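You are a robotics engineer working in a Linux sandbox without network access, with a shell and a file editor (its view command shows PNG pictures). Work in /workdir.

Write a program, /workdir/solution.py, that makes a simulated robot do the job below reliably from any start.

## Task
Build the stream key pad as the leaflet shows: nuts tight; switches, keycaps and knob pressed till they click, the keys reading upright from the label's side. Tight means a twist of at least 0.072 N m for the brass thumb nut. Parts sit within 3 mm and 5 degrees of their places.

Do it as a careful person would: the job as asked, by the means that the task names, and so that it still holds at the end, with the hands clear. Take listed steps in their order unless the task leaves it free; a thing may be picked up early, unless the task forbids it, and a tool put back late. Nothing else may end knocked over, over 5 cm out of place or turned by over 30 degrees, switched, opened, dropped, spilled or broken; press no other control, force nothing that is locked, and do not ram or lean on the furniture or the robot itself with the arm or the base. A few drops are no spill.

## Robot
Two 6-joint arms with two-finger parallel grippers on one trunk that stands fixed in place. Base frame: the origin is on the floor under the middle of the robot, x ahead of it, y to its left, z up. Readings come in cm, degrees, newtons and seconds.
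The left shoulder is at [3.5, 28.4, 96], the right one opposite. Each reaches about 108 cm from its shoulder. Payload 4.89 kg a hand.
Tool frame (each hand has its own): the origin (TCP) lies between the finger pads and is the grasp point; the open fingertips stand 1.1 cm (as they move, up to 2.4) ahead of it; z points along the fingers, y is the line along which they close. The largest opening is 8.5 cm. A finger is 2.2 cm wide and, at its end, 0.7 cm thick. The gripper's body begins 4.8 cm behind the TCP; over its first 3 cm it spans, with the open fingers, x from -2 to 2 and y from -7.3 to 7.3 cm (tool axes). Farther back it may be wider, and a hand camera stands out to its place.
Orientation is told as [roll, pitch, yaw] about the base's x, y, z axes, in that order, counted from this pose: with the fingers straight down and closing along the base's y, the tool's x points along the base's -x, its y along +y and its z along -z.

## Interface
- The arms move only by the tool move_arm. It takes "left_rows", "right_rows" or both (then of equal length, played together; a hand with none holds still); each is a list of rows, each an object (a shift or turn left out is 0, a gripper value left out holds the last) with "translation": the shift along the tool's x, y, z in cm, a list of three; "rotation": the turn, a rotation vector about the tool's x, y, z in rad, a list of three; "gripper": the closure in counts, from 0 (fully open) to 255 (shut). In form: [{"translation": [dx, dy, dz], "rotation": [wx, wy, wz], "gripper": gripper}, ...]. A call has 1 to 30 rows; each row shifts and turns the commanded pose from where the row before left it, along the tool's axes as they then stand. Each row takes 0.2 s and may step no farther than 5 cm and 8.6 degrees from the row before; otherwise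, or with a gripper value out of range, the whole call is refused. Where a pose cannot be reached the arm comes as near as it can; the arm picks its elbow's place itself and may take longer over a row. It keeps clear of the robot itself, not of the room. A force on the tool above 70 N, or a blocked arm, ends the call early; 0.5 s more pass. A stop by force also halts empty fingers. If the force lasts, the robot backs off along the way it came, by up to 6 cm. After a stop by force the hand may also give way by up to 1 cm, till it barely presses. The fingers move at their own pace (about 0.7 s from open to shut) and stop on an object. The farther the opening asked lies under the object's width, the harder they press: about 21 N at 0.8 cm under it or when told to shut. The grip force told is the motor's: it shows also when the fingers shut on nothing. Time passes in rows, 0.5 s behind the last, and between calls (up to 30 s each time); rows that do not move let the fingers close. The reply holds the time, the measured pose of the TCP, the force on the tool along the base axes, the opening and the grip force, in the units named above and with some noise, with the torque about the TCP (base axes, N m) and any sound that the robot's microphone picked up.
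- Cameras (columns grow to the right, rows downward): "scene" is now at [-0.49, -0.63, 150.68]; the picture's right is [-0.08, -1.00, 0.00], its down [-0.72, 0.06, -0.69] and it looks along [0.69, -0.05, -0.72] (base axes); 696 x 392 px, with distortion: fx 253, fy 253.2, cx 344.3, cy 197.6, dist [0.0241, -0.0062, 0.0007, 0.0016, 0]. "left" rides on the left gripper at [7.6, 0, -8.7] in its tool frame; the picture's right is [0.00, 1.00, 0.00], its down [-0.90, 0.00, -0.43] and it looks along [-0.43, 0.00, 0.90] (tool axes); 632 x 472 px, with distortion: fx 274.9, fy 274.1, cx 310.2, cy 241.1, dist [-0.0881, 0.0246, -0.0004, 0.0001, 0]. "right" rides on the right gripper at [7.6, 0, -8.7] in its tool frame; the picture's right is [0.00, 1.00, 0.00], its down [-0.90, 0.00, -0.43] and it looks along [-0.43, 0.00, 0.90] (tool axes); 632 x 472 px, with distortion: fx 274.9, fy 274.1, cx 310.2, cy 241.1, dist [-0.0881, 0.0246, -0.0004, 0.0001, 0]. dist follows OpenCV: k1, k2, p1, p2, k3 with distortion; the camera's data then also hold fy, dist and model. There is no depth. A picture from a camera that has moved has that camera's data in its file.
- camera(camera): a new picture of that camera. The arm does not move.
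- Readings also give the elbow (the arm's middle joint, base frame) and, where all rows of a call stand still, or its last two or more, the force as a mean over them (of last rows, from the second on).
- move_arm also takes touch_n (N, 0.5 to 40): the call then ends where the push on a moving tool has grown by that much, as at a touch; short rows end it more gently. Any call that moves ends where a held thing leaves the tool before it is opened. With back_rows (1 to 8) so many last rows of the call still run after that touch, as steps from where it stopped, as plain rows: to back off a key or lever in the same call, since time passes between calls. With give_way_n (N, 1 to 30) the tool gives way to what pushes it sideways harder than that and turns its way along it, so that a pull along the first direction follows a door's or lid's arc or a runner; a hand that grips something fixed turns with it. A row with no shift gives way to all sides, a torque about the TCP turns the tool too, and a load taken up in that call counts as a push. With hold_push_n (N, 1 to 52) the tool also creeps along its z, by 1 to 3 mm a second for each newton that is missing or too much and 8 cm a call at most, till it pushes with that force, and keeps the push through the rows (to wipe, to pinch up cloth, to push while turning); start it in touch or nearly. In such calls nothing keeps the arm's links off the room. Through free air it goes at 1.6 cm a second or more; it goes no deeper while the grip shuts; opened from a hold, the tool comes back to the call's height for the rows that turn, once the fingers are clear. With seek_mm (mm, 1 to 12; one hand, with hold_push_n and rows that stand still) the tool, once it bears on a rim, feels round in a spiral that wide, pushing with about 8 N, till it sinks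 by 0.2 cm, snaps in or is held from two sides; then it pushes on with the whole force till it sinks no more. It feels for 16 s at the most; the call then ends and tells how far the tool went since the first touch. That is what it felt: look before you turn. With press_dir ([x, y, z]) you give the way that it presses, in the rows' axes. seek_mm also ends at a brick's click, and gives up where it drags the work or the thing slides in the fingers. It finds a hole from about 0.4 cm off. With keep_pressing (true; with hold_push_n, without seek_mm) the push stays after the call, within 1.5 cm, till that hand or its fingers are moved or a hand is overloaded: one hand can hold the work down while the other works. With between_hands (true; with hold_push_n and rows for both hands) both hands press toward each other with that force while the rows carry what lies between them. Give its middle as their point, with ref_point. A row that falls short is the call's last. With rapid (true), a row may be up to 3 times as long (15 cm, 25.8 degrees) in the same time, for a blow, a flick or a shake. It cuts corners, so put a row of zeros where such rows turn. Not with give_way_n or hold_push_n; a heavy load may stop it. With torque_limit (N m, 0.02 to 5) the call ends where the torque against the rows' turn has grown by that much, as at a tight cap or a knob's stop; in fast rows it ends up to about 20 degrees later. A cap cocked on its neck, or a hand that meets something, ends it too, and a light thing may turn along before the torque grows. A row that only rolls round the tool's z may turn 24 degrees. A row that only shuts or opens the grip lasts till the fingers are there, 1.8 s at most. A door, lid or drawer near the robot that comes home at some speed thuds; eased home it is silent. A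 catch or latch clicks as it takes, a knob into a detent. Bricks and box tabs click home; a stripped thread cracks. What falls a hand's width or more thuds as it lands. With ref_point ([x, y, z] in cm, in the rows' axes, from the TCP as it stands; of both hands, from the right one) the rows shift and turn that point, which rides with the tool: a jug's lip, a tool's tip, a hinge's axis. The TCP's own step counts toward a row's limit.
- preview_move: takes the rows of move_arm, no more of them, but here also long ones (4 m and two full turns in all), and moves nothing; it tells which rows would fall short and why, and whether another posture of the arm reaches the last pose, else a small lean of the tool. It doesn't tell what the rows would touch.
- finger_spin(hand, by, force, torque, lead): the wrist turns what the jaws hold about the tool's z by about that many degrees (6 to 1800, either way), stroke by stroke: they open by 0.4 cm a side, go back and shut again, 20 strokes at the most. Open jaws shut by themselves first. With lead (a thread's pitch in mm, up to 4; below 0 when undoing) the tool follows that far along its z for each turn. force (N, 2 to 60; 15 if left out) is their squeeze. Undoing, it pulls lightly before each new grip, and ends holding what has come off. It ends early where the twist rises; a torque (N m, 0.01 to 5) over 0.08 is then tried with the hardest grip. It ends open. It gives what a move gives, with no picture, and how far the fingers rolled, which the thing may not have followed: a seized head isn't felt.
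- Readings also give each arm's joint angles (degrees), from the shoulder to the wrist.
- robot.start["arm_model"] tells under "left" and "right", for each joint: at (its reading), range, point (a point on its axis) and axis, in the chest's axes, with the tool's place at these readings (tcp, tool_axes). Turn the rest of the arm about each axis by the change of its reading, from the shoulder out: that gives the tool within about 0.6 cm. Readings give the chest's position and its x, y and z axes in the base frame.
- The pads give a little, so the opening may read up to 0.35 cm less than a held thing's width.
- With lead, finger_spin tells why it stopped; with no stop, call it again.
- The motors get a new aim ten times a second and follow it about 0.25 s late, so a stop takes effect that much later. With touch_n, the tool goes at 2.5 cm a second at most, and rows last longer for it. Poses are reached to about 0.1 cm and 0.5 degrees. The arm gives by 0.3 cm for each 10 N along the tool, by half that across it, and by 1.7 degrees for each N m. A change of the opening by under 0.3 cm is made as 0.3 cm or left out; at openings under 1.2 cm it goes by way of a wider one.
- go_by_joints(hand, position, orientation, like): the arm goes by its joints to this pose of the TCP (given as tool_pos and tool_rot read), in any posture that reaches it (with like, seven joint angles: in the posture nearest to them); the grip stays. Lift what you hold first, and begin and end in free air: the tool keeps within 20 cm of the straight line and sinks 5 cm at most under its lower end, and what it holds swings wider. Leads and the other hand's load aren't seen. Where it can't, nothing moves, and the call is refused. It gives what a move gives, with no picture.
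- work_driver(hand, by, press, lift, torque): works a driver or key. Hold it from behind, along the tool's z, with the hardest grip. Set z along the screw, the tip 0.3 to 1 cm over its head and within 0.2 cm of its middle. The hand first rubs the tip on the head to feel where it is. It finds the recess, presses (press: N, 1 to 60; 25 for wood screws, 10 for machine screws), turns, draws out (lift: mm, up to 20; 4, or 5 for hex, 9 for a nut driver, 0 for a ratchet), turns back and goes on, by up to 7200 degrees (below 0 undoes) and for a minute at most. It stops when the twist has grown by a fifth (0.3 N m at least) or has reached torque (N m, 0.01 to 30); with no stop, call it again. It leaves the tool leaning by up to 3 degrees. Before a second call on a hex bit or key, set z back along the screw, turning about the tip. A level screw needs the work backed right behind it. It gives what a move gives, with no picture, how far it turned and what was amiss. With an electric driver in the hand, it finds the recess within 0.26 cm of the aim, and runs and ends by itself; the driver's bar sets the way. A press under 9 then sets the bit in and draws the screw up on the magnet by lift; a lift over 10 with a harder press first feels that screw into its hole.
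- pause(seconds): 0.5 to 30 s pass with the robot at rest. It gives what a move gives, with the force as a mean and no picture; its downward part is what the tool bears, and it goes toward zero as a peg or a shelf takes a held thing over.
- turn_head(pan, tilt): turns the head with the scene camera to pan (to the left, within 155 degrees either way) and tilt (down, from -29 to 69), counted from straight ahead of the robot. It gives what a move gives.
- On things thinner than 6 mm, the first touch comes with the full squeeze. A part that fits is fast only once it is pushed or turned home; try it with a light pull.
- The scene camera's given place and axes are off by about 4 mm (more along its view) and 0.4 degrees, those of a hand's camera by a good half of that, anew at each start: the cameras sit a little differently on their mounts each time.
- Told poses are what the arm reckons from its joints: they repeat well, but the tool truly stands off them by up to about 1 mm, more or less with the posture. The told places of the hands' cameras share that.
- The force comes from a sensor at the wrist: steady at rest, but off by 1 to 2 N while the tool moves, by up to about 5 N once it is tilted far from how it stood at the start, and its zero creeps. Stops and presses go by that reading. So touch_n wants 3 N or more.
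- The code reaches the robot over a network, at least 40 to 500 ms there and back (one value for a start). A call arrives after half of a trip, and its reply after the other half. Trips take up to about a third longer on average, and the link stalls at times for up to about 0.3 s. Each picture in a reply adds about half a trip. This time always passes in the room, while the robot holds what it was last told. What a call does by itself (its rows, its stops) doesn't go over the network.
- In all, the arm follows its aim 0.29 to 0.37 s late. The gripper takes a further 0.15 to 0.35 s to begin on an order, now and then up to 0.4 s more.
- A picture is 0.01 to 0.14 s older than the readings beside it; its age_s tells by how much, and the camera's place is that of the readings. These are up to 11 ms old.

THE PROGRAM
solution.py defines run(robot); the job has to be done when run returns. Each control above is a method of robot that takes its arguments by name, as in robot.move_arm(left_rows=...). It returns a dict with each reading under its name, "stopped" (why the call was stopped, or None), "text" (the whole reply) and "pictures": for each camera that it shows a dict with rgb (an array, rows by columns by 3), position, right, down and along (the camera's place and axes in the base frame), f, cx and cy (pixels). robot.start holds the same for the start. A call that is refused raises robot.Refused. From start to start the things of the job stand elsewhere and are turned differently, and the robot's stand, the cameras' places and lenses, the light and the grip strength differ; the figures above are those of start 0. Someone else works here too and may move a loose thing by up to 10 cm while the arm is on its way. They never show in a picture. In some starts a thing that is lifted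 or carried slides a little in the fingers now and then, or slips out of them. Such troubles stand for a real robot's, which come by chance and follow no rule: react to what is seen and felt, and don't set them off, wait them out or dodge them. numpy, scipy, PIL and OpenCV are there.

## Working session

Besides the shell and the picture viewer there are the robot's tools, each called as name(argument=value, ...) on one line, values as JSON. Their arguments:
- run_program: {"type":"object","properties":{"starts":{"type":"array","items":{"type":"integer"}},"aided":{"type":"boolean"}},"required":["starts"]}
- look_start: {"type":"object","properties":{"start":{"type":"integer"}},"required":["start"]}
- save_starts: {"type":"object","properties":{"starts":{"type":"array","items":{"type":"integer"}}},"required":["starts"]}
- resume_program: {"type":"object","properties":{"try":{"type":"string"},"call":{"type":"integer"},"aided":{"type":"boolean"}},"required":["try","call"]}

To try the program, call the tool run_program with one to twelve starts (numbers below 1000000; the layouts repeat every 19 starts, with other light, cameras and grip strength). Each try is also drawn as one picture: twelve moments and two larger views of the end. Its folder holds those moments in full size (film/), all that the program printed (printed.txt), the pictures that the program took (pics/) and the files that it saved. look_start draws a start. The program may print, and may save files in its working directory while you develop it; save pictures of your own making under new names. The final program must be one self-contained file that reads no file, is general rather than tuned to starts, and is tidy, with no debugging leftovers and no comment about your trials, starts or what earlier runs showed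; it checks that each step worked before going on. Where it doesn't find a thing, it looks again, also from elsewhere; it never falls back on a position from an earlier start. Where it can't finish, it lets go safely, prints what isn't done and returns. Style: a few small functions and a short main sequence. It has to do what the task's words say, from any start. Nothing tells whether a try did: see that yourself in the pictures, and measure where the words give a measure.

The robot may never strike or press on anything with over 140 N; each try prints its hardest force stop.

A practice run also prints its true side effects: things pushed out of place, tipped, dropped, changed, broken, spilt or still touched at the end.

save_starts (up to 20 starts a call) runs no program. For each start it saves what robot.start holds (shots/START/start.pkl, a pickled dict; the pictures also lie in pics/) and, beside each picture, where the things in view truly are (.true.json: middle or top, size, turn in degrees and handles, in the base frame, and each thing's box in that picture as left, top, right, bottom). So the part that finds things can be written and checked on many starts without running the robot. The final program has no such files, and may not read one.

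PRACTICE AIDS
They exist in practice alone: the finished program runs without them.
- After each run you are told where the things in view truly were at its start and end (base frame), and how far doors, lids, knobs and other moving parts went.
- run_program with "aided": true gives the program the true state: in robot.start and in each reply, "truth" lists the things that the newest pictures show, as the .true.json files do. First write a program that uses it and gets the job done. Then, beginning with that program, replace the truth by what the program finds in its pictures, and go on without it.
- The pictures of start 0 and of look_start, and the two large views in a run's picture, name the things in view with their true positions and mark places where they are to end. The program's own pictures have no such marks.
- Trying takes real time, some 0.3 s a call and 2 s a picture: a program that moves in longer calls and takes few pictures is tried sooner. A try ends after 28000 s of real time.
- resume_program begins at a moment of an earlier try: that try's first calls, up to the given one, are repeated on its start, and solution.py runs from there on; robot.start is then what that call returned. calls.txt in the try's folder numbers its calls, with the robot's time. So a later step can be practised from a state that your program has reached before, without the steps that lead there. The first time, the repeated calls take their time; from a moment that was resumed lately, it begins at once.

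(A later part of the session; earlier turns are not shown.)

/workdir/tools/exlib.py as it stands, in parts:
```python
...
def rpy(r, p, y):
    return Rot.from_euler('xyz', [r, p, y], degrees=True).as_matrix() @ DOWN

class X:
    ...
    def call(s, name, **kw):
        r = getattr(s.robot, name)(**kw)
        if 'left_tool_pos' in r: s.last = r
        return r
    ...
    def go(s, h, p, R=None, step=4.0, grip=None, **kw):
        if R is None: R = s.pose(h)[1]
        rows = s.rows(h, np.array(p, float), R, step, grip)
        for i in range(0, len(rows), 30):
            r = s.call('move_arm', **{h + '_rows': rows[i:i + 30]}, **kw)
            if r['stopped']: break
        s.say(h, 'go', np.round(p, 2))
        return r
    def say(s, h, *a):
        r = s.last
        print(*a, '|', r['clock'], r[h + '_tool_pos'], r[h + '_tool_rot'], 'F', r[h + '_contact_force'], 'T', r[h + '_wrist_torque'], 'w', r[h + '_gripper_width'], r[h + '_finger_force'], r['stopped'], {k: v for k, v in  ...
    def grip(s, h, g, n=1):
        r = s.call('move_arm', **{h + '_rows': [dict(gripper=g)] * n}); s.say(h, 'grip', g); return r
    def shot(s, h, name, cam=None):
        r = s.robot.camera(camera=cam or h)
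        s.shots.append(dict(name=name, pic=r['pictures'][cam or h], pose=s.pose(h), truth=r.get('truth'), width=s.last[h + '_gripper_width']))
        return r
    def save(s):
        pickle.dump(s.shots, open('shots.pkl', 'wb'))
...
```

```bash
cd /workdir; cat > tools/view.py <<'E'
import pickle,sys,cv2,numpy as np
def load(run):
    import glob
    return pickle.load(open(glob.glob(f'/workdir/runs/{run}*/shots.pkl')[0],'rb'))
def sheet(ims,cols,path,names=None):
    h=max(i.shape[0] for i in ims); w=max(i.shape[1] for i in ims)
    rows=(len(ims)+cols-1)//cols
    W=np.zeros((rows*h,cols*w,3),np.uint8)
    for k,i in enumerate(ims):
        i=np.ascontiguousarray(i)
        if i.ndim==2: i=np.dstack([i]*3)
        i=i.copy()
        if names: cv2.putText(i,str(names[k]),(3,14),0,0.5,(255,0,255),1,cv2.LINE_AA)
        W[(k//cols)*h:(k//cols)*h+i.shape[0],(k%cols)*w:(k%cols)*w+i.shape[1]]=i
    cv2.imwrite(path,W[...,::-1])
def up(i,k): return cv2.resize(np.ascontiguousarray(i),None,fx=k,fy=k,interpolation=cv2.INTER_CUBIC)
E
python3 - <<'E'
import sys; sys.path.insert(0,'tools')
from view import *
S={s['name']:s for s in load('002')}
sheet([up(S[n]['pic']['rgb'][::-1,::-1],1.5) for n in ['leaf1','leaf2','leaf4','leaf3']],2,'scratch/a.png')
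print(S['nut']['truth'][:3])
E
```

```text
[{'name': 'stream pad base', 'centre': [79.5, -3.5, 74.2], 'size': [17.2, 5.6, 3.0], 'yaw': -17.0, 'tilt': 0, 'foot_top_z': [72.7, 75.7]}, {'name': 'pink foam sheet', 'centre': [84.2, 20.1, 73.7], 'size': [16.8, 4.8, 0.4], 'yaw': -90.0, 'tilt': 0, 'foot_top_z': [73.5, 73.9]}, {'name': 'green circuit board', 'centre': [76.2, 20.0, 74.4], 'size': [16.8, 4.8, 1.9], 'yaw': -90.0, 'tilt': 0, 'foot_top_z': [73.5, 75.4]}]
```

View /workdir/scratch/a.png

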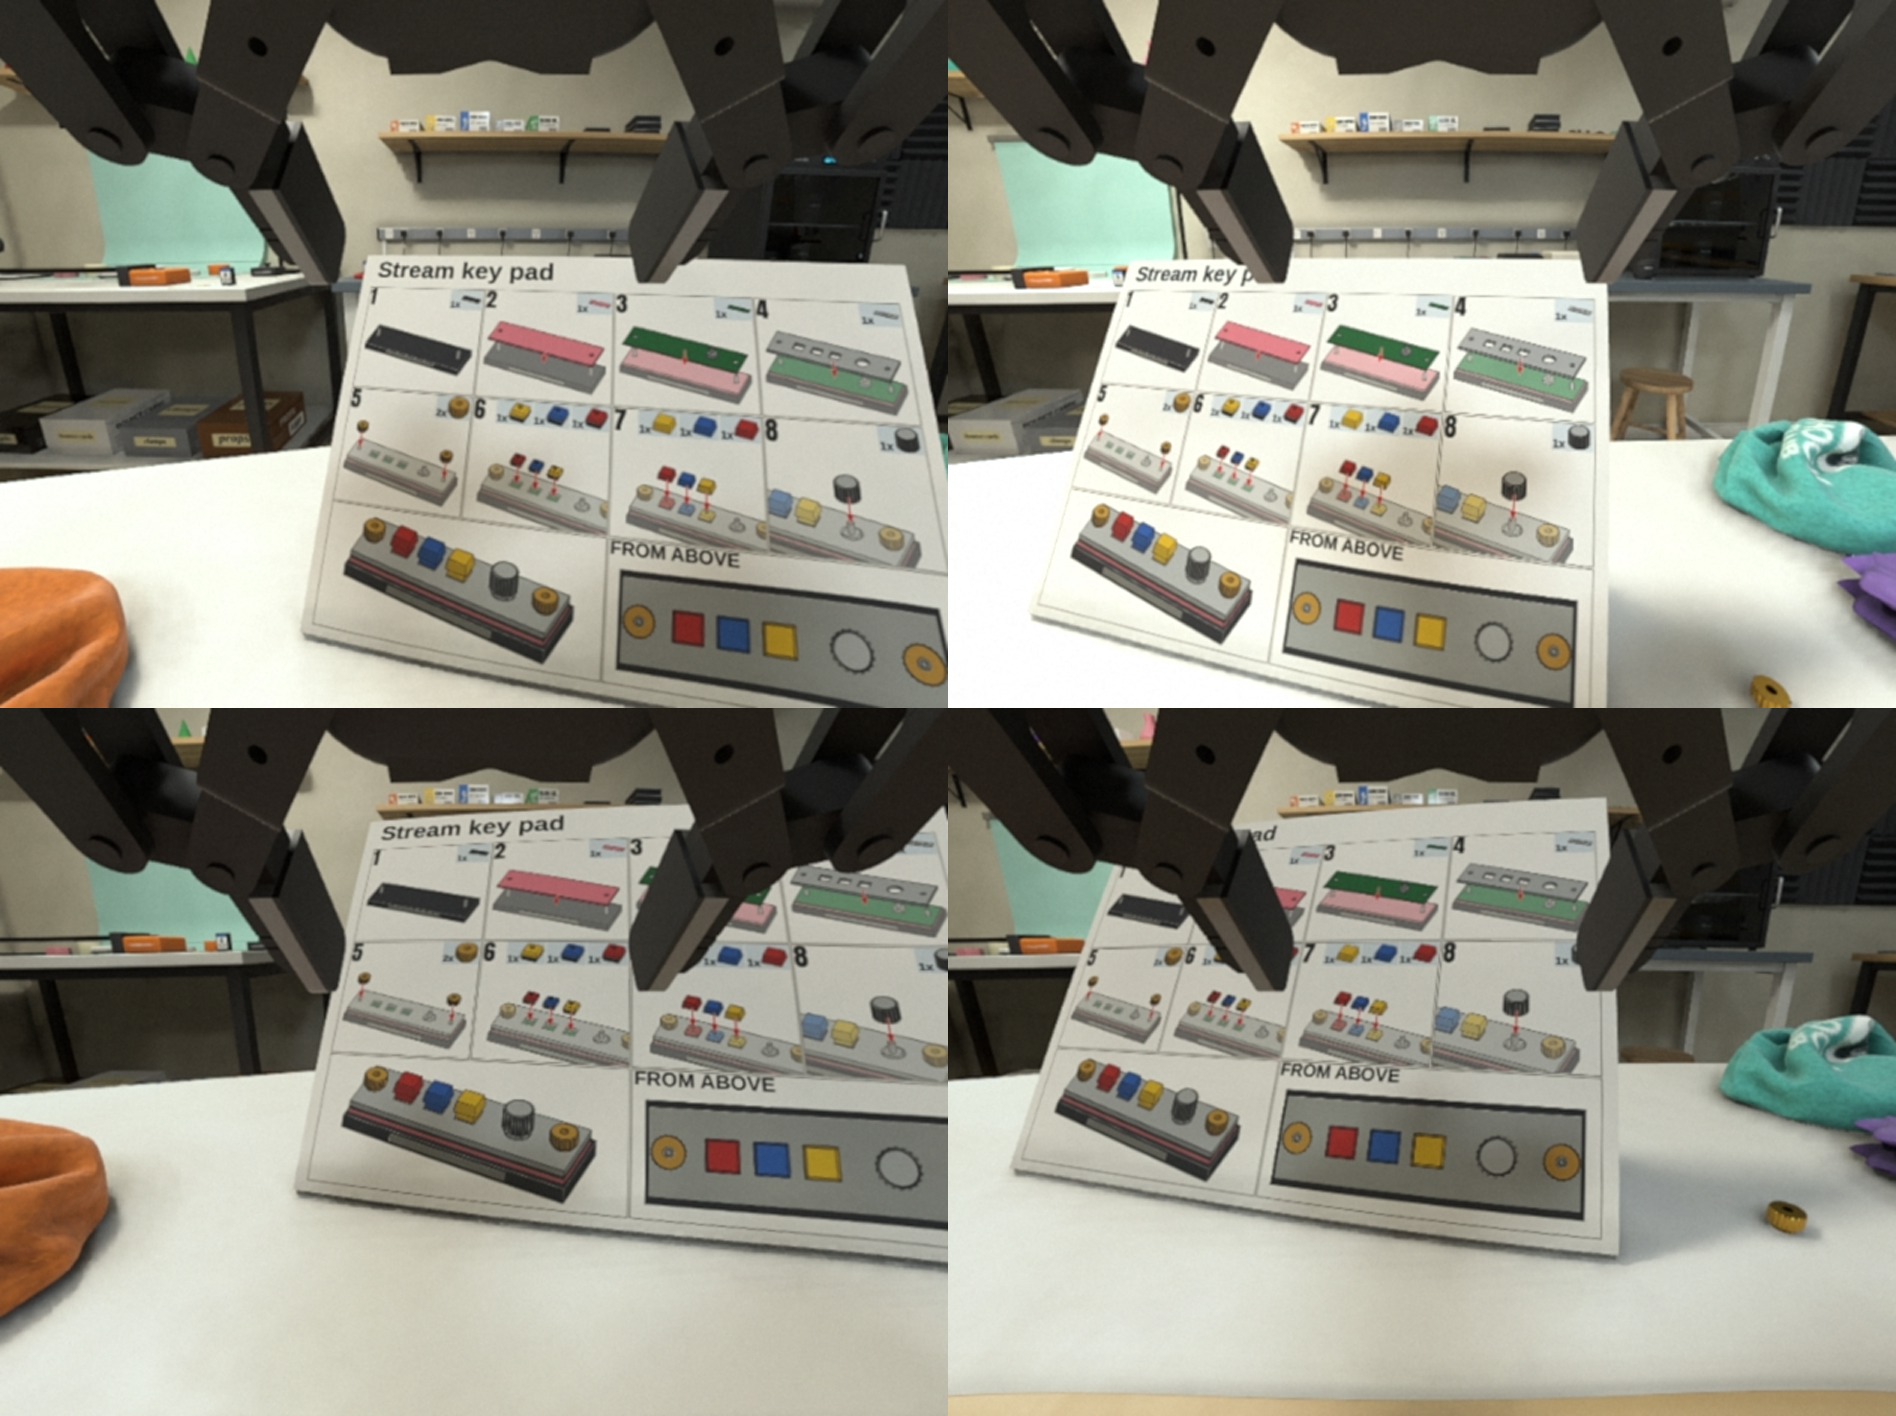

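```bash
cd /workdir; python3 - <<'E'
import sys; sys.path.insert(0,'tools')
from view import *
S={s['name']:s for s in load('002')}
N=['baseA','baseB','baseC','plate','pcb','foam']
sheet([S[n]['pic']['rgb'][::-1,::-1] for n in N],3,'scratch/a.png',N)
N=['nut','rsw','ykey','ysw','rkey','bkey','bsw','knob']
sheet([up(S[n]['pic']['rgb'][160:280,250:370][::-1,::-1],4) for n in N],4,'scratch/b.png',N)
E
```

```text
(no output)
```

View /workdir/scratch/a.png

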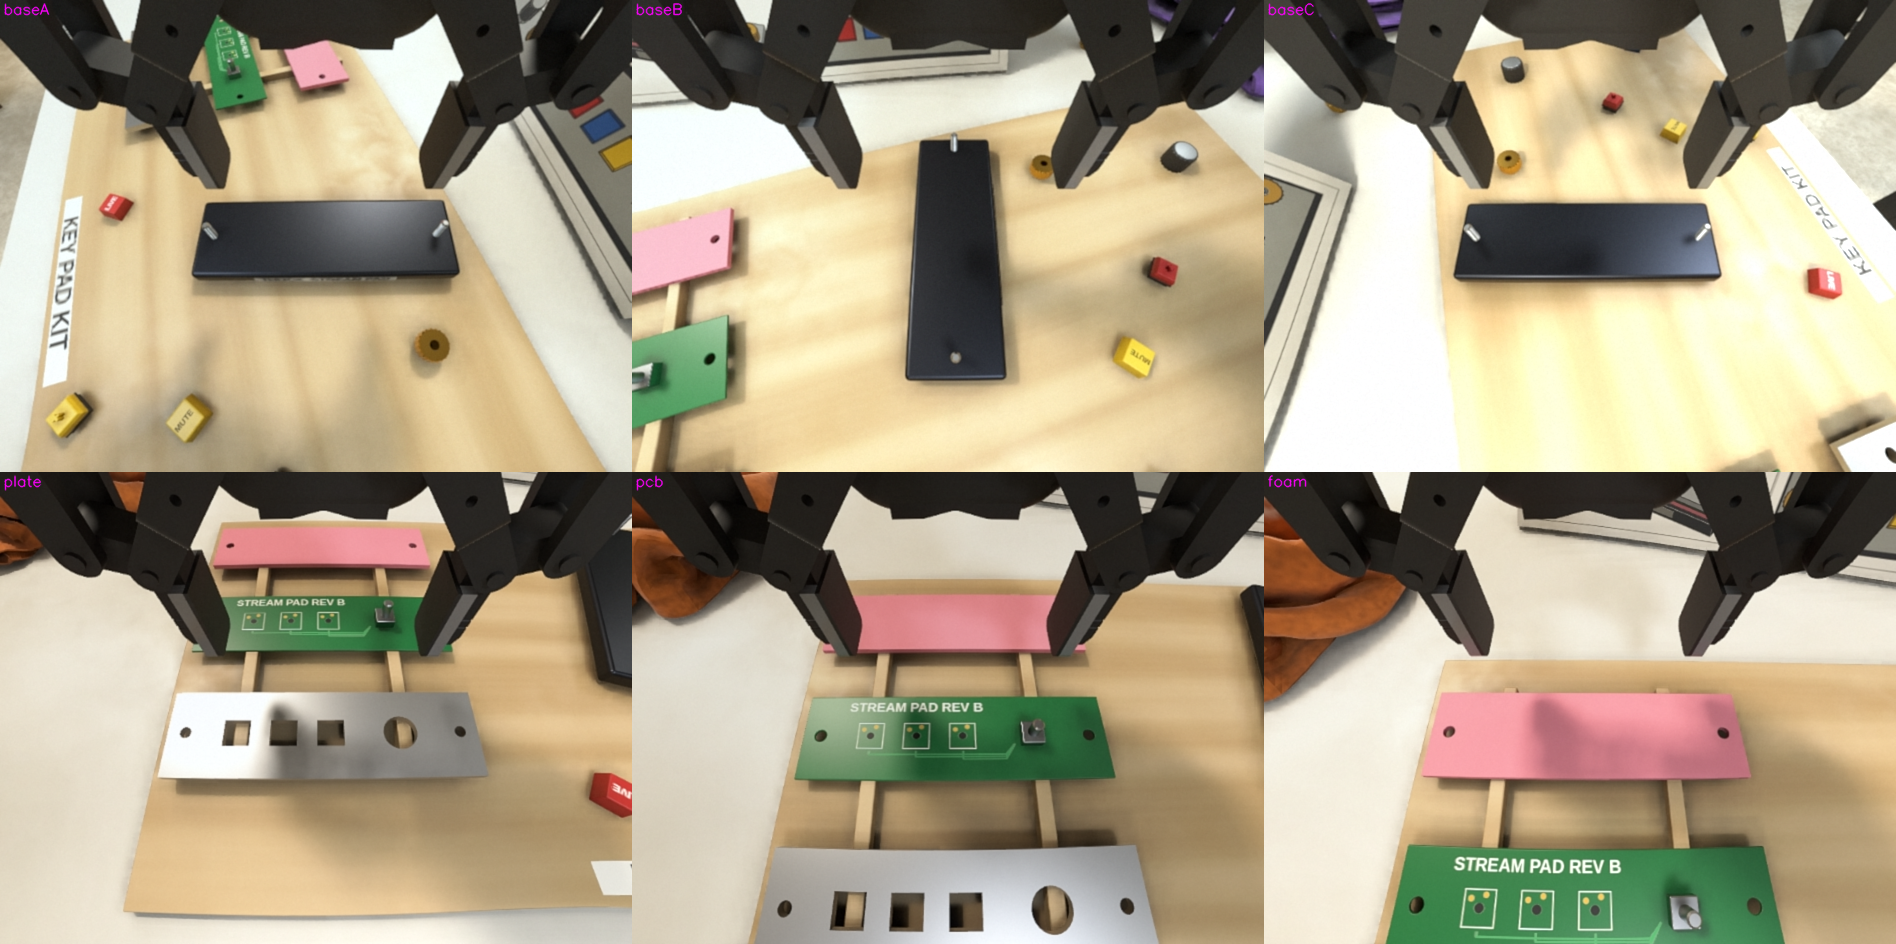

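View /workdir/scratch/b.png

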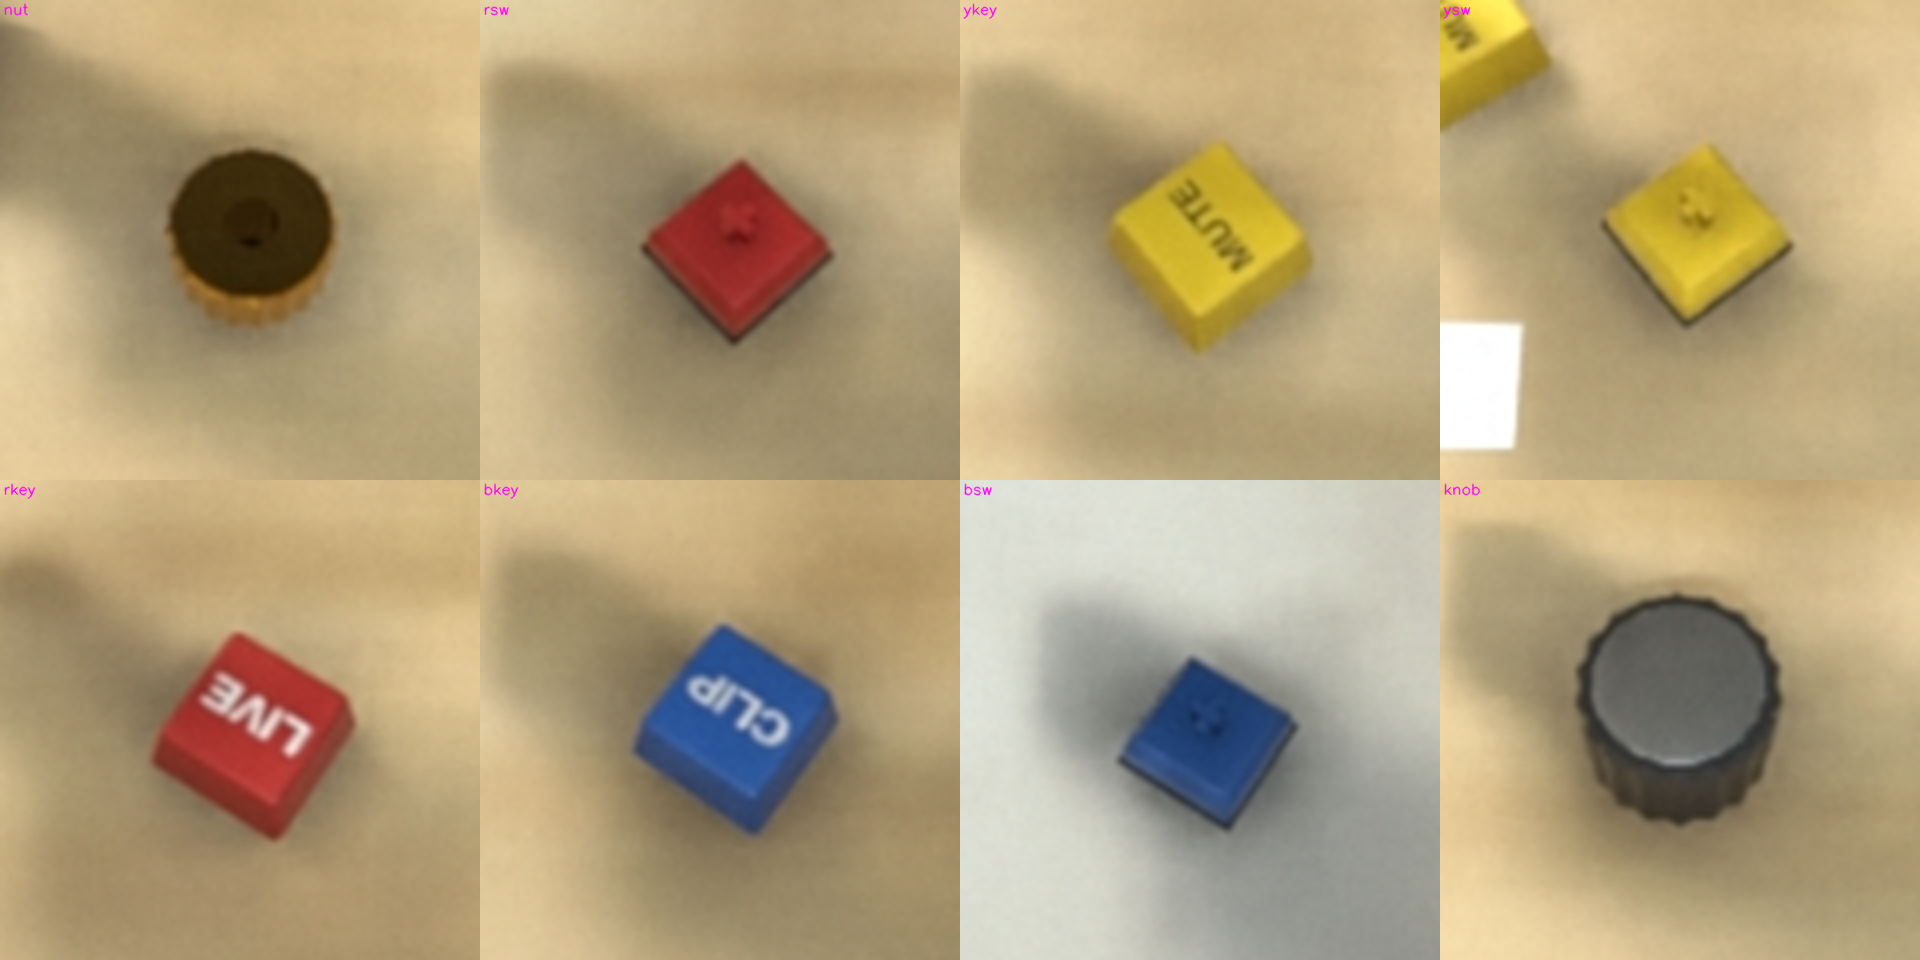

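```bash
cd /workdir; cat > scratch/ex2.py <<'E'

def run(robot):
    x = X(robot)
    def settle(h, n=2):
        for i in range(n):
            x.call('move_arm', **{h + '_rows': [{}] * 2}); x.say(h, '  settle')
    x.go('left', [55, 40, 100])
    x.go('right', [72, -5, 84]); settle('right', 4)
    for yaw in (-150, -100, -50, 0, 50, 100, 150):
        x.go('right', [72, -5, 84], rpy(0, 0, yaw)); settle('right', 2); x.shot('right', f'cal{yaw}')
    x.go('right', [72, -5, 84], rpy(0, 0, 50))
    for r, p in ((0, 20), (0, -25), (25, 0), (-25, 0)):
        x.go('right', [72, -5, 84], rpy(r, p, 0)); settle('right', 1); x.shot('right', f'calp{r}_{p}')
    for n, p, yaw in (('nut', (83.4, -11.8), 0), ('rsw', (73.2, -16.2), 43), ('rkey', (64.9, 4.1), 56), ('knob', (81.2, -23.7), 0), ('base', (79.5, -3.5), 73), ('stud', (72.3, -1.3), -17)):
        R = rpy(0, 0, yaw) @ Rot.from_euler('y', 52, degrees=True).as_matrix()
        f = np.array([np.cos(np.radians(yaw)), np.sin(np.radians(yaw)), 0])
        x.go('right', [p[0], p[1], 84], R)
        x.go('right', np.array([p[0], p[1], 78]) + f * 1.5, R, step=2); settle('right', 1); x.shot('right', 'side_' + n)
        x.go('right', [p[0], p[1], 84], R)
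    x.go('right', [70, -30, 80], rpy(0, 0, 0))
    x.go('right', [76, -22, 77], rpy(0, 0, 0))
    for g in (0, 40, 80, 120, 150, 170, 190, 210, 230, 255):
        x.grip('right', g); settle('right', 1); x.shot('right', f'g{g}')
        if g in (0, 80, 150, 190, 210, 255):
            r = x.go('right', [76, -22, 72.5], step=0.2, touch_n=4); print(r['text'].split('\n')[0:2])
            settle('right', 2)
            x.go('right', [76, -22, 77], rpy(0, 0, 0))
    x.grip('right', 0)
    x.go('right', [60, -35, 95])
    for yaw in (-120, -60, 0, 60, 120):
        x.go('left', [74, 20, 82], rpy(0, 0, yaw)); settle('left', 2); x.shot('left', f'lcal{yaw}')
    x.go('left', [74, 20, 82], rpy(0, 0, 0))
    R = rpy(0, -50, 0)
    x.go('left', [69, 20, 79], R); settle('left', 1); x.shot('left', 'side_plate')
    x.go('left', [78, 16, 79], R); settle('left', 1); x.shot('left', 'side_pcb')
    x.save()
E
cat tools/exlib.py scratch/ex2.py > solution.py
```

```text
(no output)
```

run_program(starts=[0])

```text
start 0: the program ran to its end; ended at 231 s after 162 calls; force stops 0; side effects: none; picture: runs/003_start0/film.png
truly, at the start (base frame, cm): stream pad base middle [79.5, -3.5, 74.2], turned -17.0 degrees; pink foam sheet middle [84.2, 20.1, 73.7], turned -90.0 degrees; green circuit board middle [76.2, 20.0, 74.4], turned -90.0 degrees; silver switch plate middle [68.2, 20.0, 73.7], turned -90.0 degrees; brass thumb nut middle [83.4, -11.8, 73.3], turned -76.0 degrees; brass thumb nut middle [99.4, -25.8, 72.6], turned -15.0 degrees; red pad switch middle [73.2, -16.2, 73.5], turned 133.0 degrees; red pad keycap middle [64.9, 4.1, 73.2], turned 56.0 degrees; blue pad switch middle [68.1, -35.2, 72.8], turned 147.0 degrees; blue pad keycap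 middle [67.5, -25.0, 73.2], turned 54.0 degrees; yellow pad switch middle [62.6, -9.5, 73.5], turned 128.0 degrees; yellow pad keycap middle [69.1, -11.5, 73.2], turned 38.0 degrees; black volume knob middle [81.2, -23.7, 73.5], turned -9.0 degrees; key pad kit board middle [74.8, -0.5, 72.7], turned -90.0 degrees
truly, at the end (base frame, cm): stream pad base middle [79.5, -3.5, 74.2], turned -17.0 degrees; pink foam sheet middle [84.2, 20.1, 73.7], turned -90.0 degrees; green circuit board middle [76.2, 20.0, 74.4], turned -90.0 degrees; silver switch plate middle [68.2, 20.0, 73.7], turned -90.0 degrees; brass thumb nut middle [99.4, -25.8, 72.6], turned -15.0 degrees; red pad switch middle [73.2, -16.2, 73.5], turned 133.0 degrees; red pad keycap middle [64.9, 4.1, 73.2], turned 56.0 degrees; blue pad switch middle [68.1, -35.2, 72.8], turned 147.0 degrees; blue pad keycap middle [67.5, -25.0, 73.2], turned 54.0 degrees; yellow pad switch middle [62.6, -9.5, 73.5], turned 128.0 degrees; yellow pad keycap middle [69.1, -11.5, 73.2], turned 38.0 degrees; black volume knob middle [81.2, -23.7, 73.5], turned -9.0 degrees; key pad kit board middle [74.8, -0.5, 72.7], turned -90.0 degrees; leaflet middle [110.4, 4.2, 85.3], turned -101.0 degrees; orange t-shirt middle [95.8, 46.8, 74.8], its own corners (two of the hem, then the upper outer ends) [[84.8, 51.5, 72.2], [96.2, 41.1, 72.1], [94.1, 43.0, 73.7], [92.0, 54.9, 72.1]], the middle of its top edge [102.6, 44.6, 72.6], 21% lying open; folded purple t-shirt middle [97.0, -48.2, 75.1], turned -89.0 degrees
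5] | 189.8 [60.13, -35.02, 95.03] [-0.1, -0.2, -0.1] F [0.0, -0.1, -0.5] T [0.02, 0.04, -0.01] w 8.52 0.1 None {}
go [74 20 82] | 193.8 [73.98, 19.96, 82.05] [-0.3, 0.2, -119.8] F [-0.2, 0.7, -0.3] T [-0.12, -0.03, 0.01] w 8.52 0.0 None {}
  settle | 195.1 [73.97, 20.0, 82.05] [-0.2, 0.2, -119.6] F [-0.1, 0.6, -0.3] T [-0.1, -0.02, 0.01] w 8.52 0.0 None {}
  settle | 196.5 [73.97, 20.0, 82.04] [-0.2, 0.2, -119.6] F [-0.4, 0.7, -0.3] T [-0.12, -0.06, 0.0] w 8.52 0.1 None {}
go [74 20 82] | 199.5 [74.02, 20.01, 82.04] [0.0, -0.2, -60.3] F [0.2, 0.2, -0.2] T [-0.02, 0.03, 0.01] w 8.52 0.0 None {}
  settle | 200.8 [74.07, 20.0, 81.99] [0.0, -0.2, -60.3] F [-0.2, -0.3, -0.2] T [0.04, -0.03, 0.0] w 8.52 0.1 None {}
  settle | 202.1 [74.07, 20.0, 81.99] [0.0, -0.2, -60.3] F [-0.3, 0.0, 0.1] T [0.0, -0.03, 0.02] w 8.52 0.1 None {}
go [74 20 82] | 205.0 [73.93, 20.0, 82.02] [0.0, -0.2, 0.0] F [-0.3, 0.0, -0.2] T [-0.02, -0.06, 0.0] w 8.52 0.1 None {}
  settle | 206.4 [73.91, 20.0, 82.01] [0.0, -0.2, -0.2] F [0.0, 0.0, -0.2] T [-0.02, -0.01, 0.0] w 8.52 0.1 None {}
  settle | 207.8 [73.91, 20.0, 82.0] [0.0, -0.2, -0.2] F [-0.3, -0.1, -0.5] T [0.01, -0.05, 0.0] w 8.52 0.0 None {}
go [74 20 82] | 210.8 [73.98, 20.0, 82.04] [0.1, 0.1, 60.2] F [-0.6, 0.3, 0.3] T [-0.04, -0.09, 0.0] w 8.52 0.0 None {}
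  settle | 212.2 [73.98, 20.0, 82.04] [0.0, 0.1, 60.1] F [-0.6, 0.0, 0.3] T [-0.01, -0.09, -0.01] w 8.52 0.0 None {}
  settle | 213.5 [73.98, 20.0, 82.04] [0.1, 0.1, 60.1] F [-0.5, 0.2, 0.1] T [-0.03, -0.08, -0.01] w 8.52 0.0 None {}
go [74 20 82] | 216.6 [73.99, 20.01, 82.05] [0.1, 0.1, 120.3] F [-0.3, 0.3, -0.2] T [-0.06, -0.04, -0.01] w 8.52 0.1 None {}
  settle | 217.9 [73.99, 20.01, 82.05] [0.1, 0.1, 120.2] F [-0.3, 0.1, 0.1] T [-0.03, -0.05, -0.01] w 8.52 0.0 None {}
  settle | 219.3 [73.99, 20.01, 82.05] [0.1, 0.1, 120.2] F [-0.7, 0.2, -0.1] T [-0.04, -0.1, -0.01] w 8.52 0.0 None {}
go [74 20 82] | 223.8 [74.0, 20.0, 82.05] [0.0, 0.0, 0.0] F [-0.2, 0.0, 0.1] T [0.0, -0.04, 0.0] w 8.52 0.0 None {}
go [69 20 79] | 226.1 [69.03, 20.04, 78.95] [0.2, -49.9, -0.3] F [-0.2, -0.9, 3.4] T [0.1, 0.41, 0.14] w 8.52 0.1 None {}
  settle | 227.4 [69.02, 20.05, 78.95] [0.3, -50.0, -0.3] F [0.3, -1.1, 3.3] T [0.12, 0.45, 0.14] w 8.52 0.0 None {}
go [78 16 79] | 229.4 [78.01, 15.94, 79.0] [-0.5, -49.9, 0.2] F [-0.5, -0.5, 2.8] T [0.06, 0.31, 0.09] w 8.52 0.1 None {}
  settle | 230.7 [78.01, 15.98, 79.01] [-0.5, -50.0, 0.3] F [-0.5, -0.7, 2.8] T [0.08, 0.31, 0.11] w 8.52 0.1 None {}
```

```bash
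cd /workdir; sed -n '2,14p' runs/003_start0/printed.txt | cut -c1-150; grep -A75 'go \[ 76 -22  77\]' runs/003_start0/printed.txt | head -62 | sed 's/ T \[[^]]*\]//' | cut -c1-220 | grep -v 'go \[ 76 -22  77'; python3 - <<'E'
import sys; sys.path.insert(0,'tools')
from view import *
S={s['name']:s for s in load('003')}
N=[n for n in S if n.startswith('side')]
sheet([up(S[n]['pic']['rgb'][90:290,190:430][::-1,::-1],2) for n in N],4,'scratch/a.png',N)
E
```

```text
go [72 -5 84] | 4.8 [72.0, -5.08, 84.02] [-0.1, 0.2, 0.0] F [-0.7, 0.2, 0.2] T [-0.03, -0.09, 0.0] w 8.52 0.1 None {}
  settle | 6.1 [72.02, -5.03, 84.05] [0.0, 0.0, 0.0] F [-0.7, -0.1, -0.4] T [0.02, -0.08, 0.0] w 8.52 0.1 None {}
  settle | 7.4 [72.02, -5.03, 84.05] [0.0, 0.0, 0.0] F [-0.5, 0.2, -0.4] T [-0.03, -0.05, 0.0] w 8.52 0.0 None {}
  settle | 8.8 [72.02, -5.03, 84.05] [0.0, 0.0, 0.0] F [-0.8, 0.0, -0.3] T [-0.01, -0.1, 0.0] w 8.52 0.2 None {}
  settle | 10.1 [72.02, -5.03, 84.05] [0.0, 0.0, 0.0] F [-0.8, 0.0, -0.5] T [0.0, -0.11, 0.0] w 8.52 0.1 None {}
go [72 -5 84] | 14.9 [72.01, -5.05, 84.04] [-0.2, -0.1, -149.7] F [-0.3, 0.0, -0.3] T [0.0, -0.04, 0.0] w 8.52 0.0 None {}
  settle | 16.2 [72.01, -5.05, 84.03] [-0.2, -0.1, -149.6] F [-0.2, 0.2, -0.3] T [-0.02, -0.02, 0.0] w 8.52 0.1 None {}
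  settle | 17.6 [72.01, -5.04, 84.04] [-0.2, -0.1, -149.6] F [0.0, 0.3, -0.2] T [-0.04, 0.02, -0.01] w 8.52 0.1 None {}
go [72 -5 84] | 20.4 [72.02, -5.05, 84.01] [0.1, 0.1, -100.1] F [-0.1, 0.3, 0.4] T [-0.05, -0.01, -0.01] w 8.52 0.0 None {}
  settle | 21.7 [72.01, -5.05, 84.01] [0.1, 0.1, -100.2] F [-0.1, 0.2, 0.2] T [-0.04, -0.01, -0.01] w 8.52 0.0 None {}
  settle | 23.0 [72.01, -5.05, 84.01] [0.1, 0.1, -100.2] F [-0.1, 0.2, 0.1] T [-0.03, -0.01, 0.0] w 8.52 0.2 None {}
go [72 -5 84] | 25.9 [72.02, -4.98, 83.99] [0.1, -0.2, -50.0] F [0.0, -0.2, -0.1] T [0.03, 0.01, -0.01] w 8.52 0.0 None {}
  settle | 27.2 [72.01, -4.98, 83.98] [0.1, -0.2, -50.1] F [0.1, -0.1, -0.1] T [0.01, 0.03, -0.01] w 8.52 0.1 None {}
grip 0 | 110.0 [76.12, -22.02, 76.86] [0.0, 0.1, -0.3] F [-0.2, 0.4, -0.1] w 8.52 0.1 None {}
  settle | 111.3 [76.12, -22.02, 76.86] [0.0, 0.1, -0.3] F [-0.2, 0.3, 0.0] w 8.52 0.0 None {}
go [ 76.  -22.   72.5] | 116.3 [75.99, -22.02, 73.76] [0.0, 0.1, -0.3] F [-0.3, 0.1, 0.7] w 8.52 0.2 stopped in row 19 (right hand): the force on the tool changed by as much as was asked; the commanded pose now lies on t
['clock: 116.3', 'left_tool_pos: [54.97, 39.98, 100.0]']
  settle | 117.7 [75.99, -22.02, 73.76] [0.0, 0.1, -0.3] F [-0.5, 0.1, 0.4] w 8.52 0.3 None {}
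  settle | 119.0 [75.99, -22.02, 73.76] [0.0, 0.1, -0.3] F [-0.3, -0.3, 0.1] w 8.52 0.2 None {}
grip 40 | 121.7 [75.98, -22.0, 77.01] [0.0, -0.2, 0.2] F [1.0, 0.1, -0.3] w 7.2 0.2 None {}
  settle | 123.0 [75.98, -22.0, 77.01] [0.0, -0.2, 0.2] F [0.8, 0.1, -0.4] w 7.2 0.1 None {}
grip 80 | 125.1 [75.98, -22.0, 77.01] [0.0, -0.2, 0.2] F [0.8, 0.1, -0.4] w 5.8 0.2 None {}
  settle | 126.4 [75.98, -21.99, 77.01] [0.0, -0.2, 0.2] F [0.8, 0.1, -0.2] w 5.8 0.0 None {}
go [ 76.  -22.   72.5] | 130.5 [75.97, -22.04, 74.61] [0.0, -0.1, 0.2] F [-0.2, 0.6, 0.5] w 5.8 0.1 stopped in row 15 (right hand): the force on the tool changed by as much as was asked; the commanded pose now lies on th
['clock: 130.5', 'left_tool_pos: [54.97, 39.98, 100.0]']
  settle | 131.8 [75.97, -22.04, 74.61] [0.0, -0.2, 0.2] F [-0.1, 0.4, 0.5] w 5.84 0.1 None {}
  settle | 133.2 [75.98, -22.04, 74.61] [0.0, -0.2, 0.2] F [-0.2, 0.5, 0.4] w 5.84 0.0 None {}
grip 120 | 135.9 [75.96, -22.04, 76.94] [0.1, 0.2, -0.3] F [-0.3, -0.2, -1.0] w 4.52 0.0 None {}
  settle | 137.3 [75.96, -22.04, 76.94] [0.1, 0.2, -0.3] F [-0.3, -0.5, -0.8] w 4.52 0.1 None {}
grip 150 | 139.1 [75.96, -22.04, 76.93] [0.1, 0.2, -0.3] F [-0.2, -0.4, -0.9] w 3.52 0.1 None {}
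  settle | 140.4 [75.96, -22.04, 76.94] [0.1, 0.2, -0.3] F [-0.2, -0.4, -0.8] w 3.52 0.0 None {}
go [ 76.  -22.   72.5] | 144.2 [75.97, -22.03, 74.97] [0.0, 0.2, -0.3] F [0.0, -0.4, 0.7] w 3.52 0.4 stopped in row 13 (right hand): the force on the tool changed by as much as was asked; the commanded pose now lies on t
['clock: 144.2', 'left_tool_pos: [54.97, 39.98, 100.0]']
  settle | 145.6 [75.98, -22.03, 74.98] [0.1, 0.2, -0.3] F [0.1, -0.4, 0.3] w 3.52 0.0 None {}
  settle | 146.9 [75.98, -22.03, 74.98] [0.1, 0.2, -0.3] F [0.3, -0.4, 0.2] w 3.52 0.1 None {}
grip 170 | 149.5 [76.04, -21.94, 76.96] [0.0, -0.2, 0.2] F [-0.1, -0.3, 0.0] w 2.8 0.1 None {}
  settle | 150.9 [76.04, -21.94, 76.96] [0.0, -0.2, 0.2] F [0.1, -0.2, -0.2] w 2.8 0.0 None {}
grip 190 | 152.8 [76.04, -21.94, 76.95] [0.0, -0.2, 0.2] F [0.1, -0.1, -0.1] w 2.2 0.0 None {}
  settle | 154.1 [76.04, -21.94, 76.95] [0.0, -0.2, 0.2] F [-0.2, -0.3, -0.2] w 2.2 0.0 None {}
go [ 76.  -22.   72.5] | 157.9 [76.03, -21.94, 75.06] [0.0, -0.2, 0.2] F [0.2, 0.2, 0.6] w 2.2 0.0 stopped in row 13 (right hand): the force on the tool changed by as much as was asked; the commanded pose now lies on the
['clock: 157.9', 'left_tool_pos: [54.97, 39.98, 100.0]']
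  settle | 159.2 [76.03, -21.94, 75.06] [0.0, -0.2, 0.2] F [0.4, 0.0, 0.3] w 2.2 0.1 None {}
  settle | 160.6 [76.03, -21.94, 75.06] [0.0, -0.2, 0.2] F [0.3, 0.1, 0.0] w 2.2 0.1 None {}
grip 210 | 163.2 [76.01, -22.03, 76.96] [0.1, 0.3, -0.3] F [-0.3, -0.2, -1.0] w 1.52 0.2 None {}
  settle | 164.5 [76.01, -22.03, 76.96] [0.1, 0.3, -0.3] F [-0.1, -0.2, -1.2] w 1.52 0.0 None {}
go [ 76.  -22.   72.5] | 168.2 [76.01, -22.01, 75.11] [0.1, 0.3, -0.3] F [0.3, 0.1, 0.2] w 1.52 0.0 stopped in row 12 (right hand): the force on the tool changed by as much as was asked; the commanded pose now lies on th
['clock: 168.2', 'left_tool_pos: [54.97, 39.98, 100.0]']
  settle | 169.6 [76.02, -22.01, 75.11] [0.1, 0.3, -0.3] F [0.3, 0.2, 0.0] w 1.52 0.1 None {}
  settle | 170.9 [76.02, -22.01, 75.11] [0.1, 0.3, -0.3] F [0.2, 0.1, 0.1] w 1.52 0.0 None {}
grip 230 | 173.6 [75.94, -22.02, 77.01] [0.0, -0.2, 0.2] F [-0.1, -0.1, -0.8] w 0.84 0.0 None {}
  settle | 174.9 [75.94, -22.02, 77.01] [0.0, -0.2, 0.2] F [-0.2, -0.2, -0.7] w 0.84 0.1 None {}
grip 255 | 176.7 [75.94, -22.02, 77.01] [0.0, -0.2, 0.2] F [0.0, -0.3, -0.9] w 0.0 16.6 None {}
  settle | 178.0 [75.94, -22.02, 77.01] [0.0, -0.2, 0.2] F [-0.1, -0.1, -1.0] w 0.0 16.7 None {}
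go [ 76.  -22.   72.5] | 181.7 [75.95, -22.02, 75.06] [0.0, -0.2, 0.2] F [0.1, -0.1, 0.2] w 0.0 11.5 stopped in row 12 (right hand): the force on the tool changed by as much as was asked; the commanded pose now lies on t
['clock: 181.7', 'left_tool_pos: [54.97, 39.98, 100.0]']
  settle | 183.1 [75.95, -22.02, 75.06] [0.0, -0.2, 0.2] F [0.4, -0.2, -0.5] w 0.0 16.6 None {}
  settle | 184.4 [75.95, -22.02, 75.06] [0.0, -0.2, 0.2] F [0.1, -0.2, -0.2] w 0.0 16.8 None {}
grip 0 | 187.5 [75.98, -22.02, 76.96] [-0.3, -0.2, -0.1] F [-0.4, -0.1, 0.0] w 8.52 0.1 None {}
go [ 60 -35  95] | 189.8 [60.13, -35.02, 95.03] [-0.1, -0.2, -0.1] F [0.0, -0.1, -0.5] w 8.52 0.1 None {}
go [74 20 82] | 193.8 [73.98, 19.96, 82.05] [-0.3, 0.2, -119.8] F [-0.2, 0.7, -0.3] w 8.52 0.0 None {}
  settle | 195.1 [73.97, 20.0, 82.05] [-0.2, 0.2, -119.6] F [-0.1, 0.6, -0.3] w 8.52 0.0 None {}
  settle | 196.5 [73.97, 20.0, 82.04] [-0.2, 0.2, -119.6] F [-0.4, 0.7, -0.3] w 8.52 0.1 None {}
go [74 20 82] | 199.5 [74.02, 20.01, 82.04] [0.0, -0.2, -60.3] F [0.2, 0.2, -0.2] w 8.52 0.0 None {}
  settle | 200.8 [74.07, 20.0, 81.99] [0.0, -0.2, -60.3] F [-0.2, -0.3, -0.2] w 8.52 0.1 None {}
  settle | 202.1 [74.07, 20.0, 81.99] [0.0, -0.2, -60.3] F [-0.3, 0.0, 0.1] w 8.52 0.1 None {}
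go [74 20 82] | 205.0 [73.93, 20.0, 82.02] [0.0, -0.2, 0.0] F [-0.3, 0.0, -0.2] w 8.52 0.1 None {}
  settle | 206.4 [73.91, 20.0, 82.01] [0.0, -0.2, -0.2] F [0.0, 0.0, -0.2] w 8.52 0.1 None {}
  settle | 207.8 [73.91, 20.0, 82.0] [0.0, -0.2, -0.2] F [-0.3, -0.1, -0.5] w 8.52 0.0 None {}
```

View /workdir/scratch/a.png

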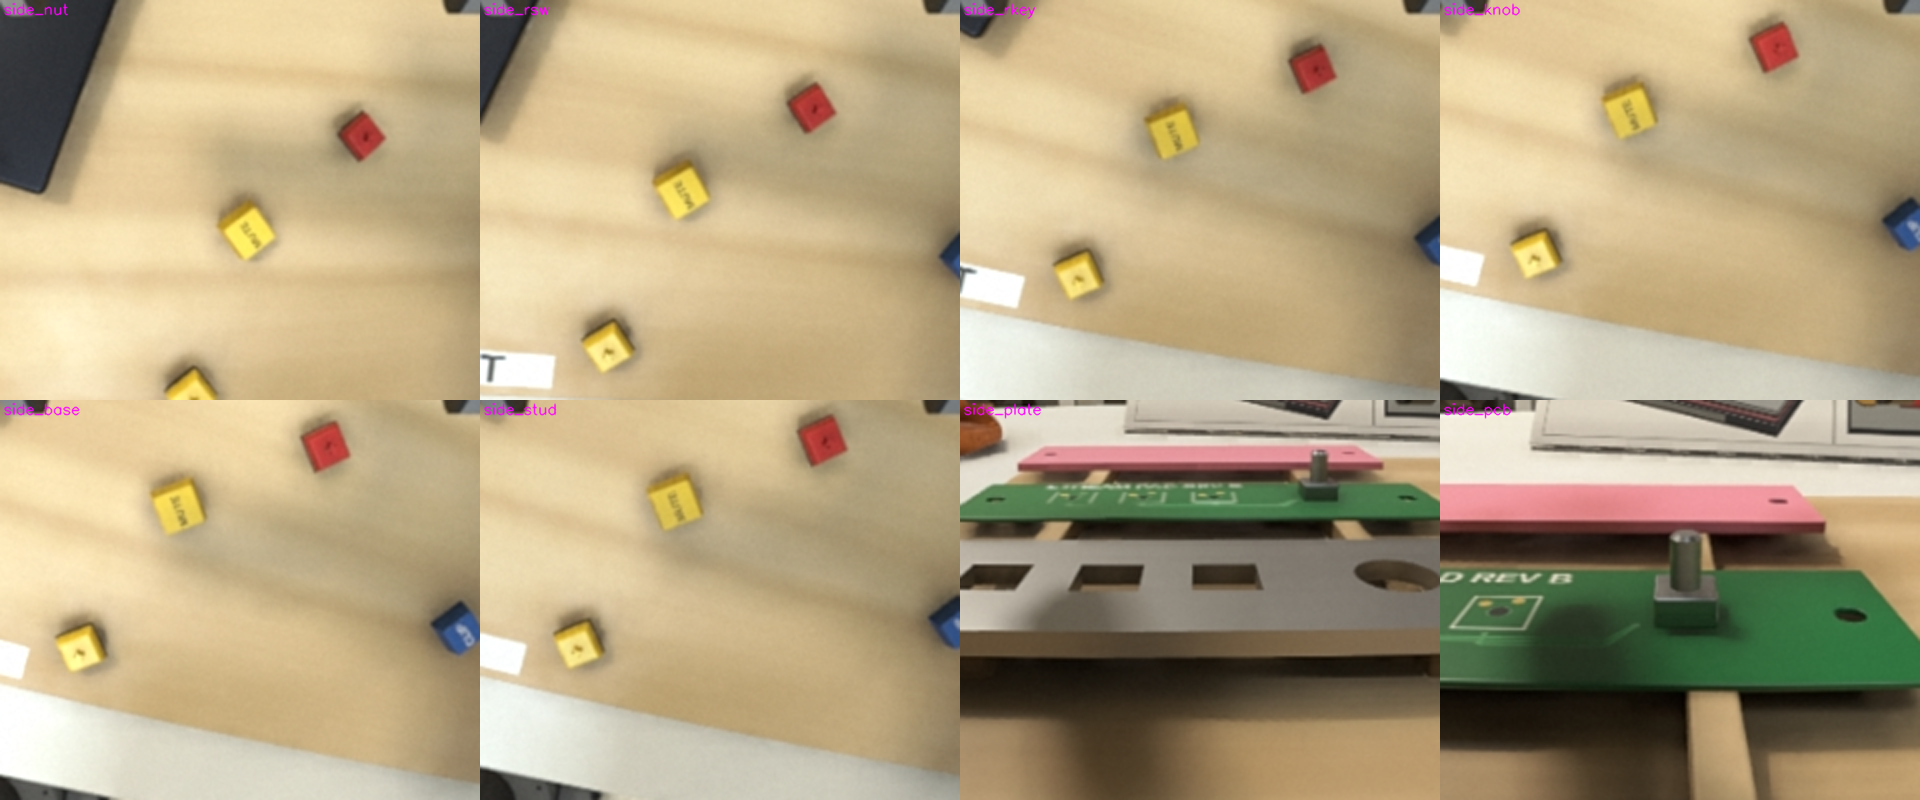

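```bash
cd /workdir; sed -n '27,50p' runs/003_start0/printed.txt | sed 's/ T \[[^]]*\]//' | grep -v settle | cut -c1-330; grep 'stopped in row 19' runs/003_start0/printed.txt | cut -c100-
```

```text
go [72 -5 84] | 54.4 [72.01, -5.0, 83.9] [-0.2, 0.0, 49.9] F [0.3, -0.1, -0.8] w 8.52 0.2 None {}
go [72 -5 84] | 56.7 [72.0, -4.99, 84.06] [0.2, 20.0, 0.1] F [-0.6, -0.3, -0.6] w 8.52 0.1 None {}
go [72 -5 84] | 60.7 [72.02, -5.0, 84.03] [-0.1, -24.9, -0.1] F [0.6, -0.2, -0.2] w 8.52 0.0 None {}
go [72 -5 84] | 64.4 [71.97, -4.99, 83.94] [25.1, 0.1, 0.0] F [0.0, 0.4, -1.6] w 8.52 0.1 None {}
go [72 -5 84] | 68.6 [72.08, -5.0, 84.12] [-24.9, 0.0, -0.1] F [-0.6, -0.2, 1.2] w 8.52 0.1 None {}
go [ 83.4 -11.8  84. ] | 72.5 [77.33, -8.34, 84.04] [-14.6, 24.4, -3.1] F [-1.2, 0.1, 0.2] w 8.52 0.2 None {}
go [ 84.9 -11.8  78. ] | 73.6 [77.31, -8.36, 83.9] [-14.7, 24.5, -3.1] F [-0.7, 0.1, 0.1] w 8.52 0.0 None {}
go [ 83.4 -11.8  84. ] | 76.5 [77.3, -8.46, 83.94] [-14.1, 24.9, -2.9] F [-0.5, -0.5, 0.1] w 8.52 0.0 None {}
go [ 73.2 -16.2  84. ] | 77.6 [76.81, -9.19, 83.89] [-13.9, 27.1, 0.1] F [-1.3, -0.5, 0.0] w 8.52 0.1 None {}
go [ 74.3  -15.18  78.  ] | 78.7 [76.44, -9.78, 83.38] [-13.6, 29.1, 2.8] F [-1.1, 0.1, 0.8] w 8.52 0.2 None {}
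go [ 73.2 -16.2  84. ] | 81.8 [75.95, -10.48, 83.38] [-13.2, 31.2, 6.3] F [-1.2, -0.6, -0.2] w 8.52 0.0 None {}
go [64.9  4.1 84. ] | 83.3 [75.14, -9.81, 83.41] [-13.1, 32.3, 8.4] F [-0.8, -0.7, -0.2] w 8.52 0.0 None {}
go [65.74  5.34 78.  ] | 84.4 [74.55, -9.07, 83.12] [-12.7, 33.3, 10.6] F [-1.2, -0.3, 0.2] w 8.52 0.1 None {}
go [64.9  4.1 84. ] | 87.4 [73.92, -8.41, 83.12] [-12.4, 34.2, 12.8] F [-1.1, -0.2, 0.7] w 8.52 0.1 None {}
go [ 81.2 -23.7  84. ] | 88.5 [74.2, -9.59, 83.14] [-11.4, 35.0, 12.3] F [-1.2, -0.3, 0.4] w 8.52 0.2 None {}
go [ 82.7 -23.7  78. ] | 89.7 [74.43, -10.48, 82.86] [-10.7, 35.5, 11.2] F [-1.6, -0.5, -0.3] w 8.52 0.1 None {}
 -0.03, 0.02] w 8.52 0.2 stopped in row 19 (right hand): the force on the tool changed by as much as was asked; the commanded pose now lies on the row's line, as far along as the tool got {}
```

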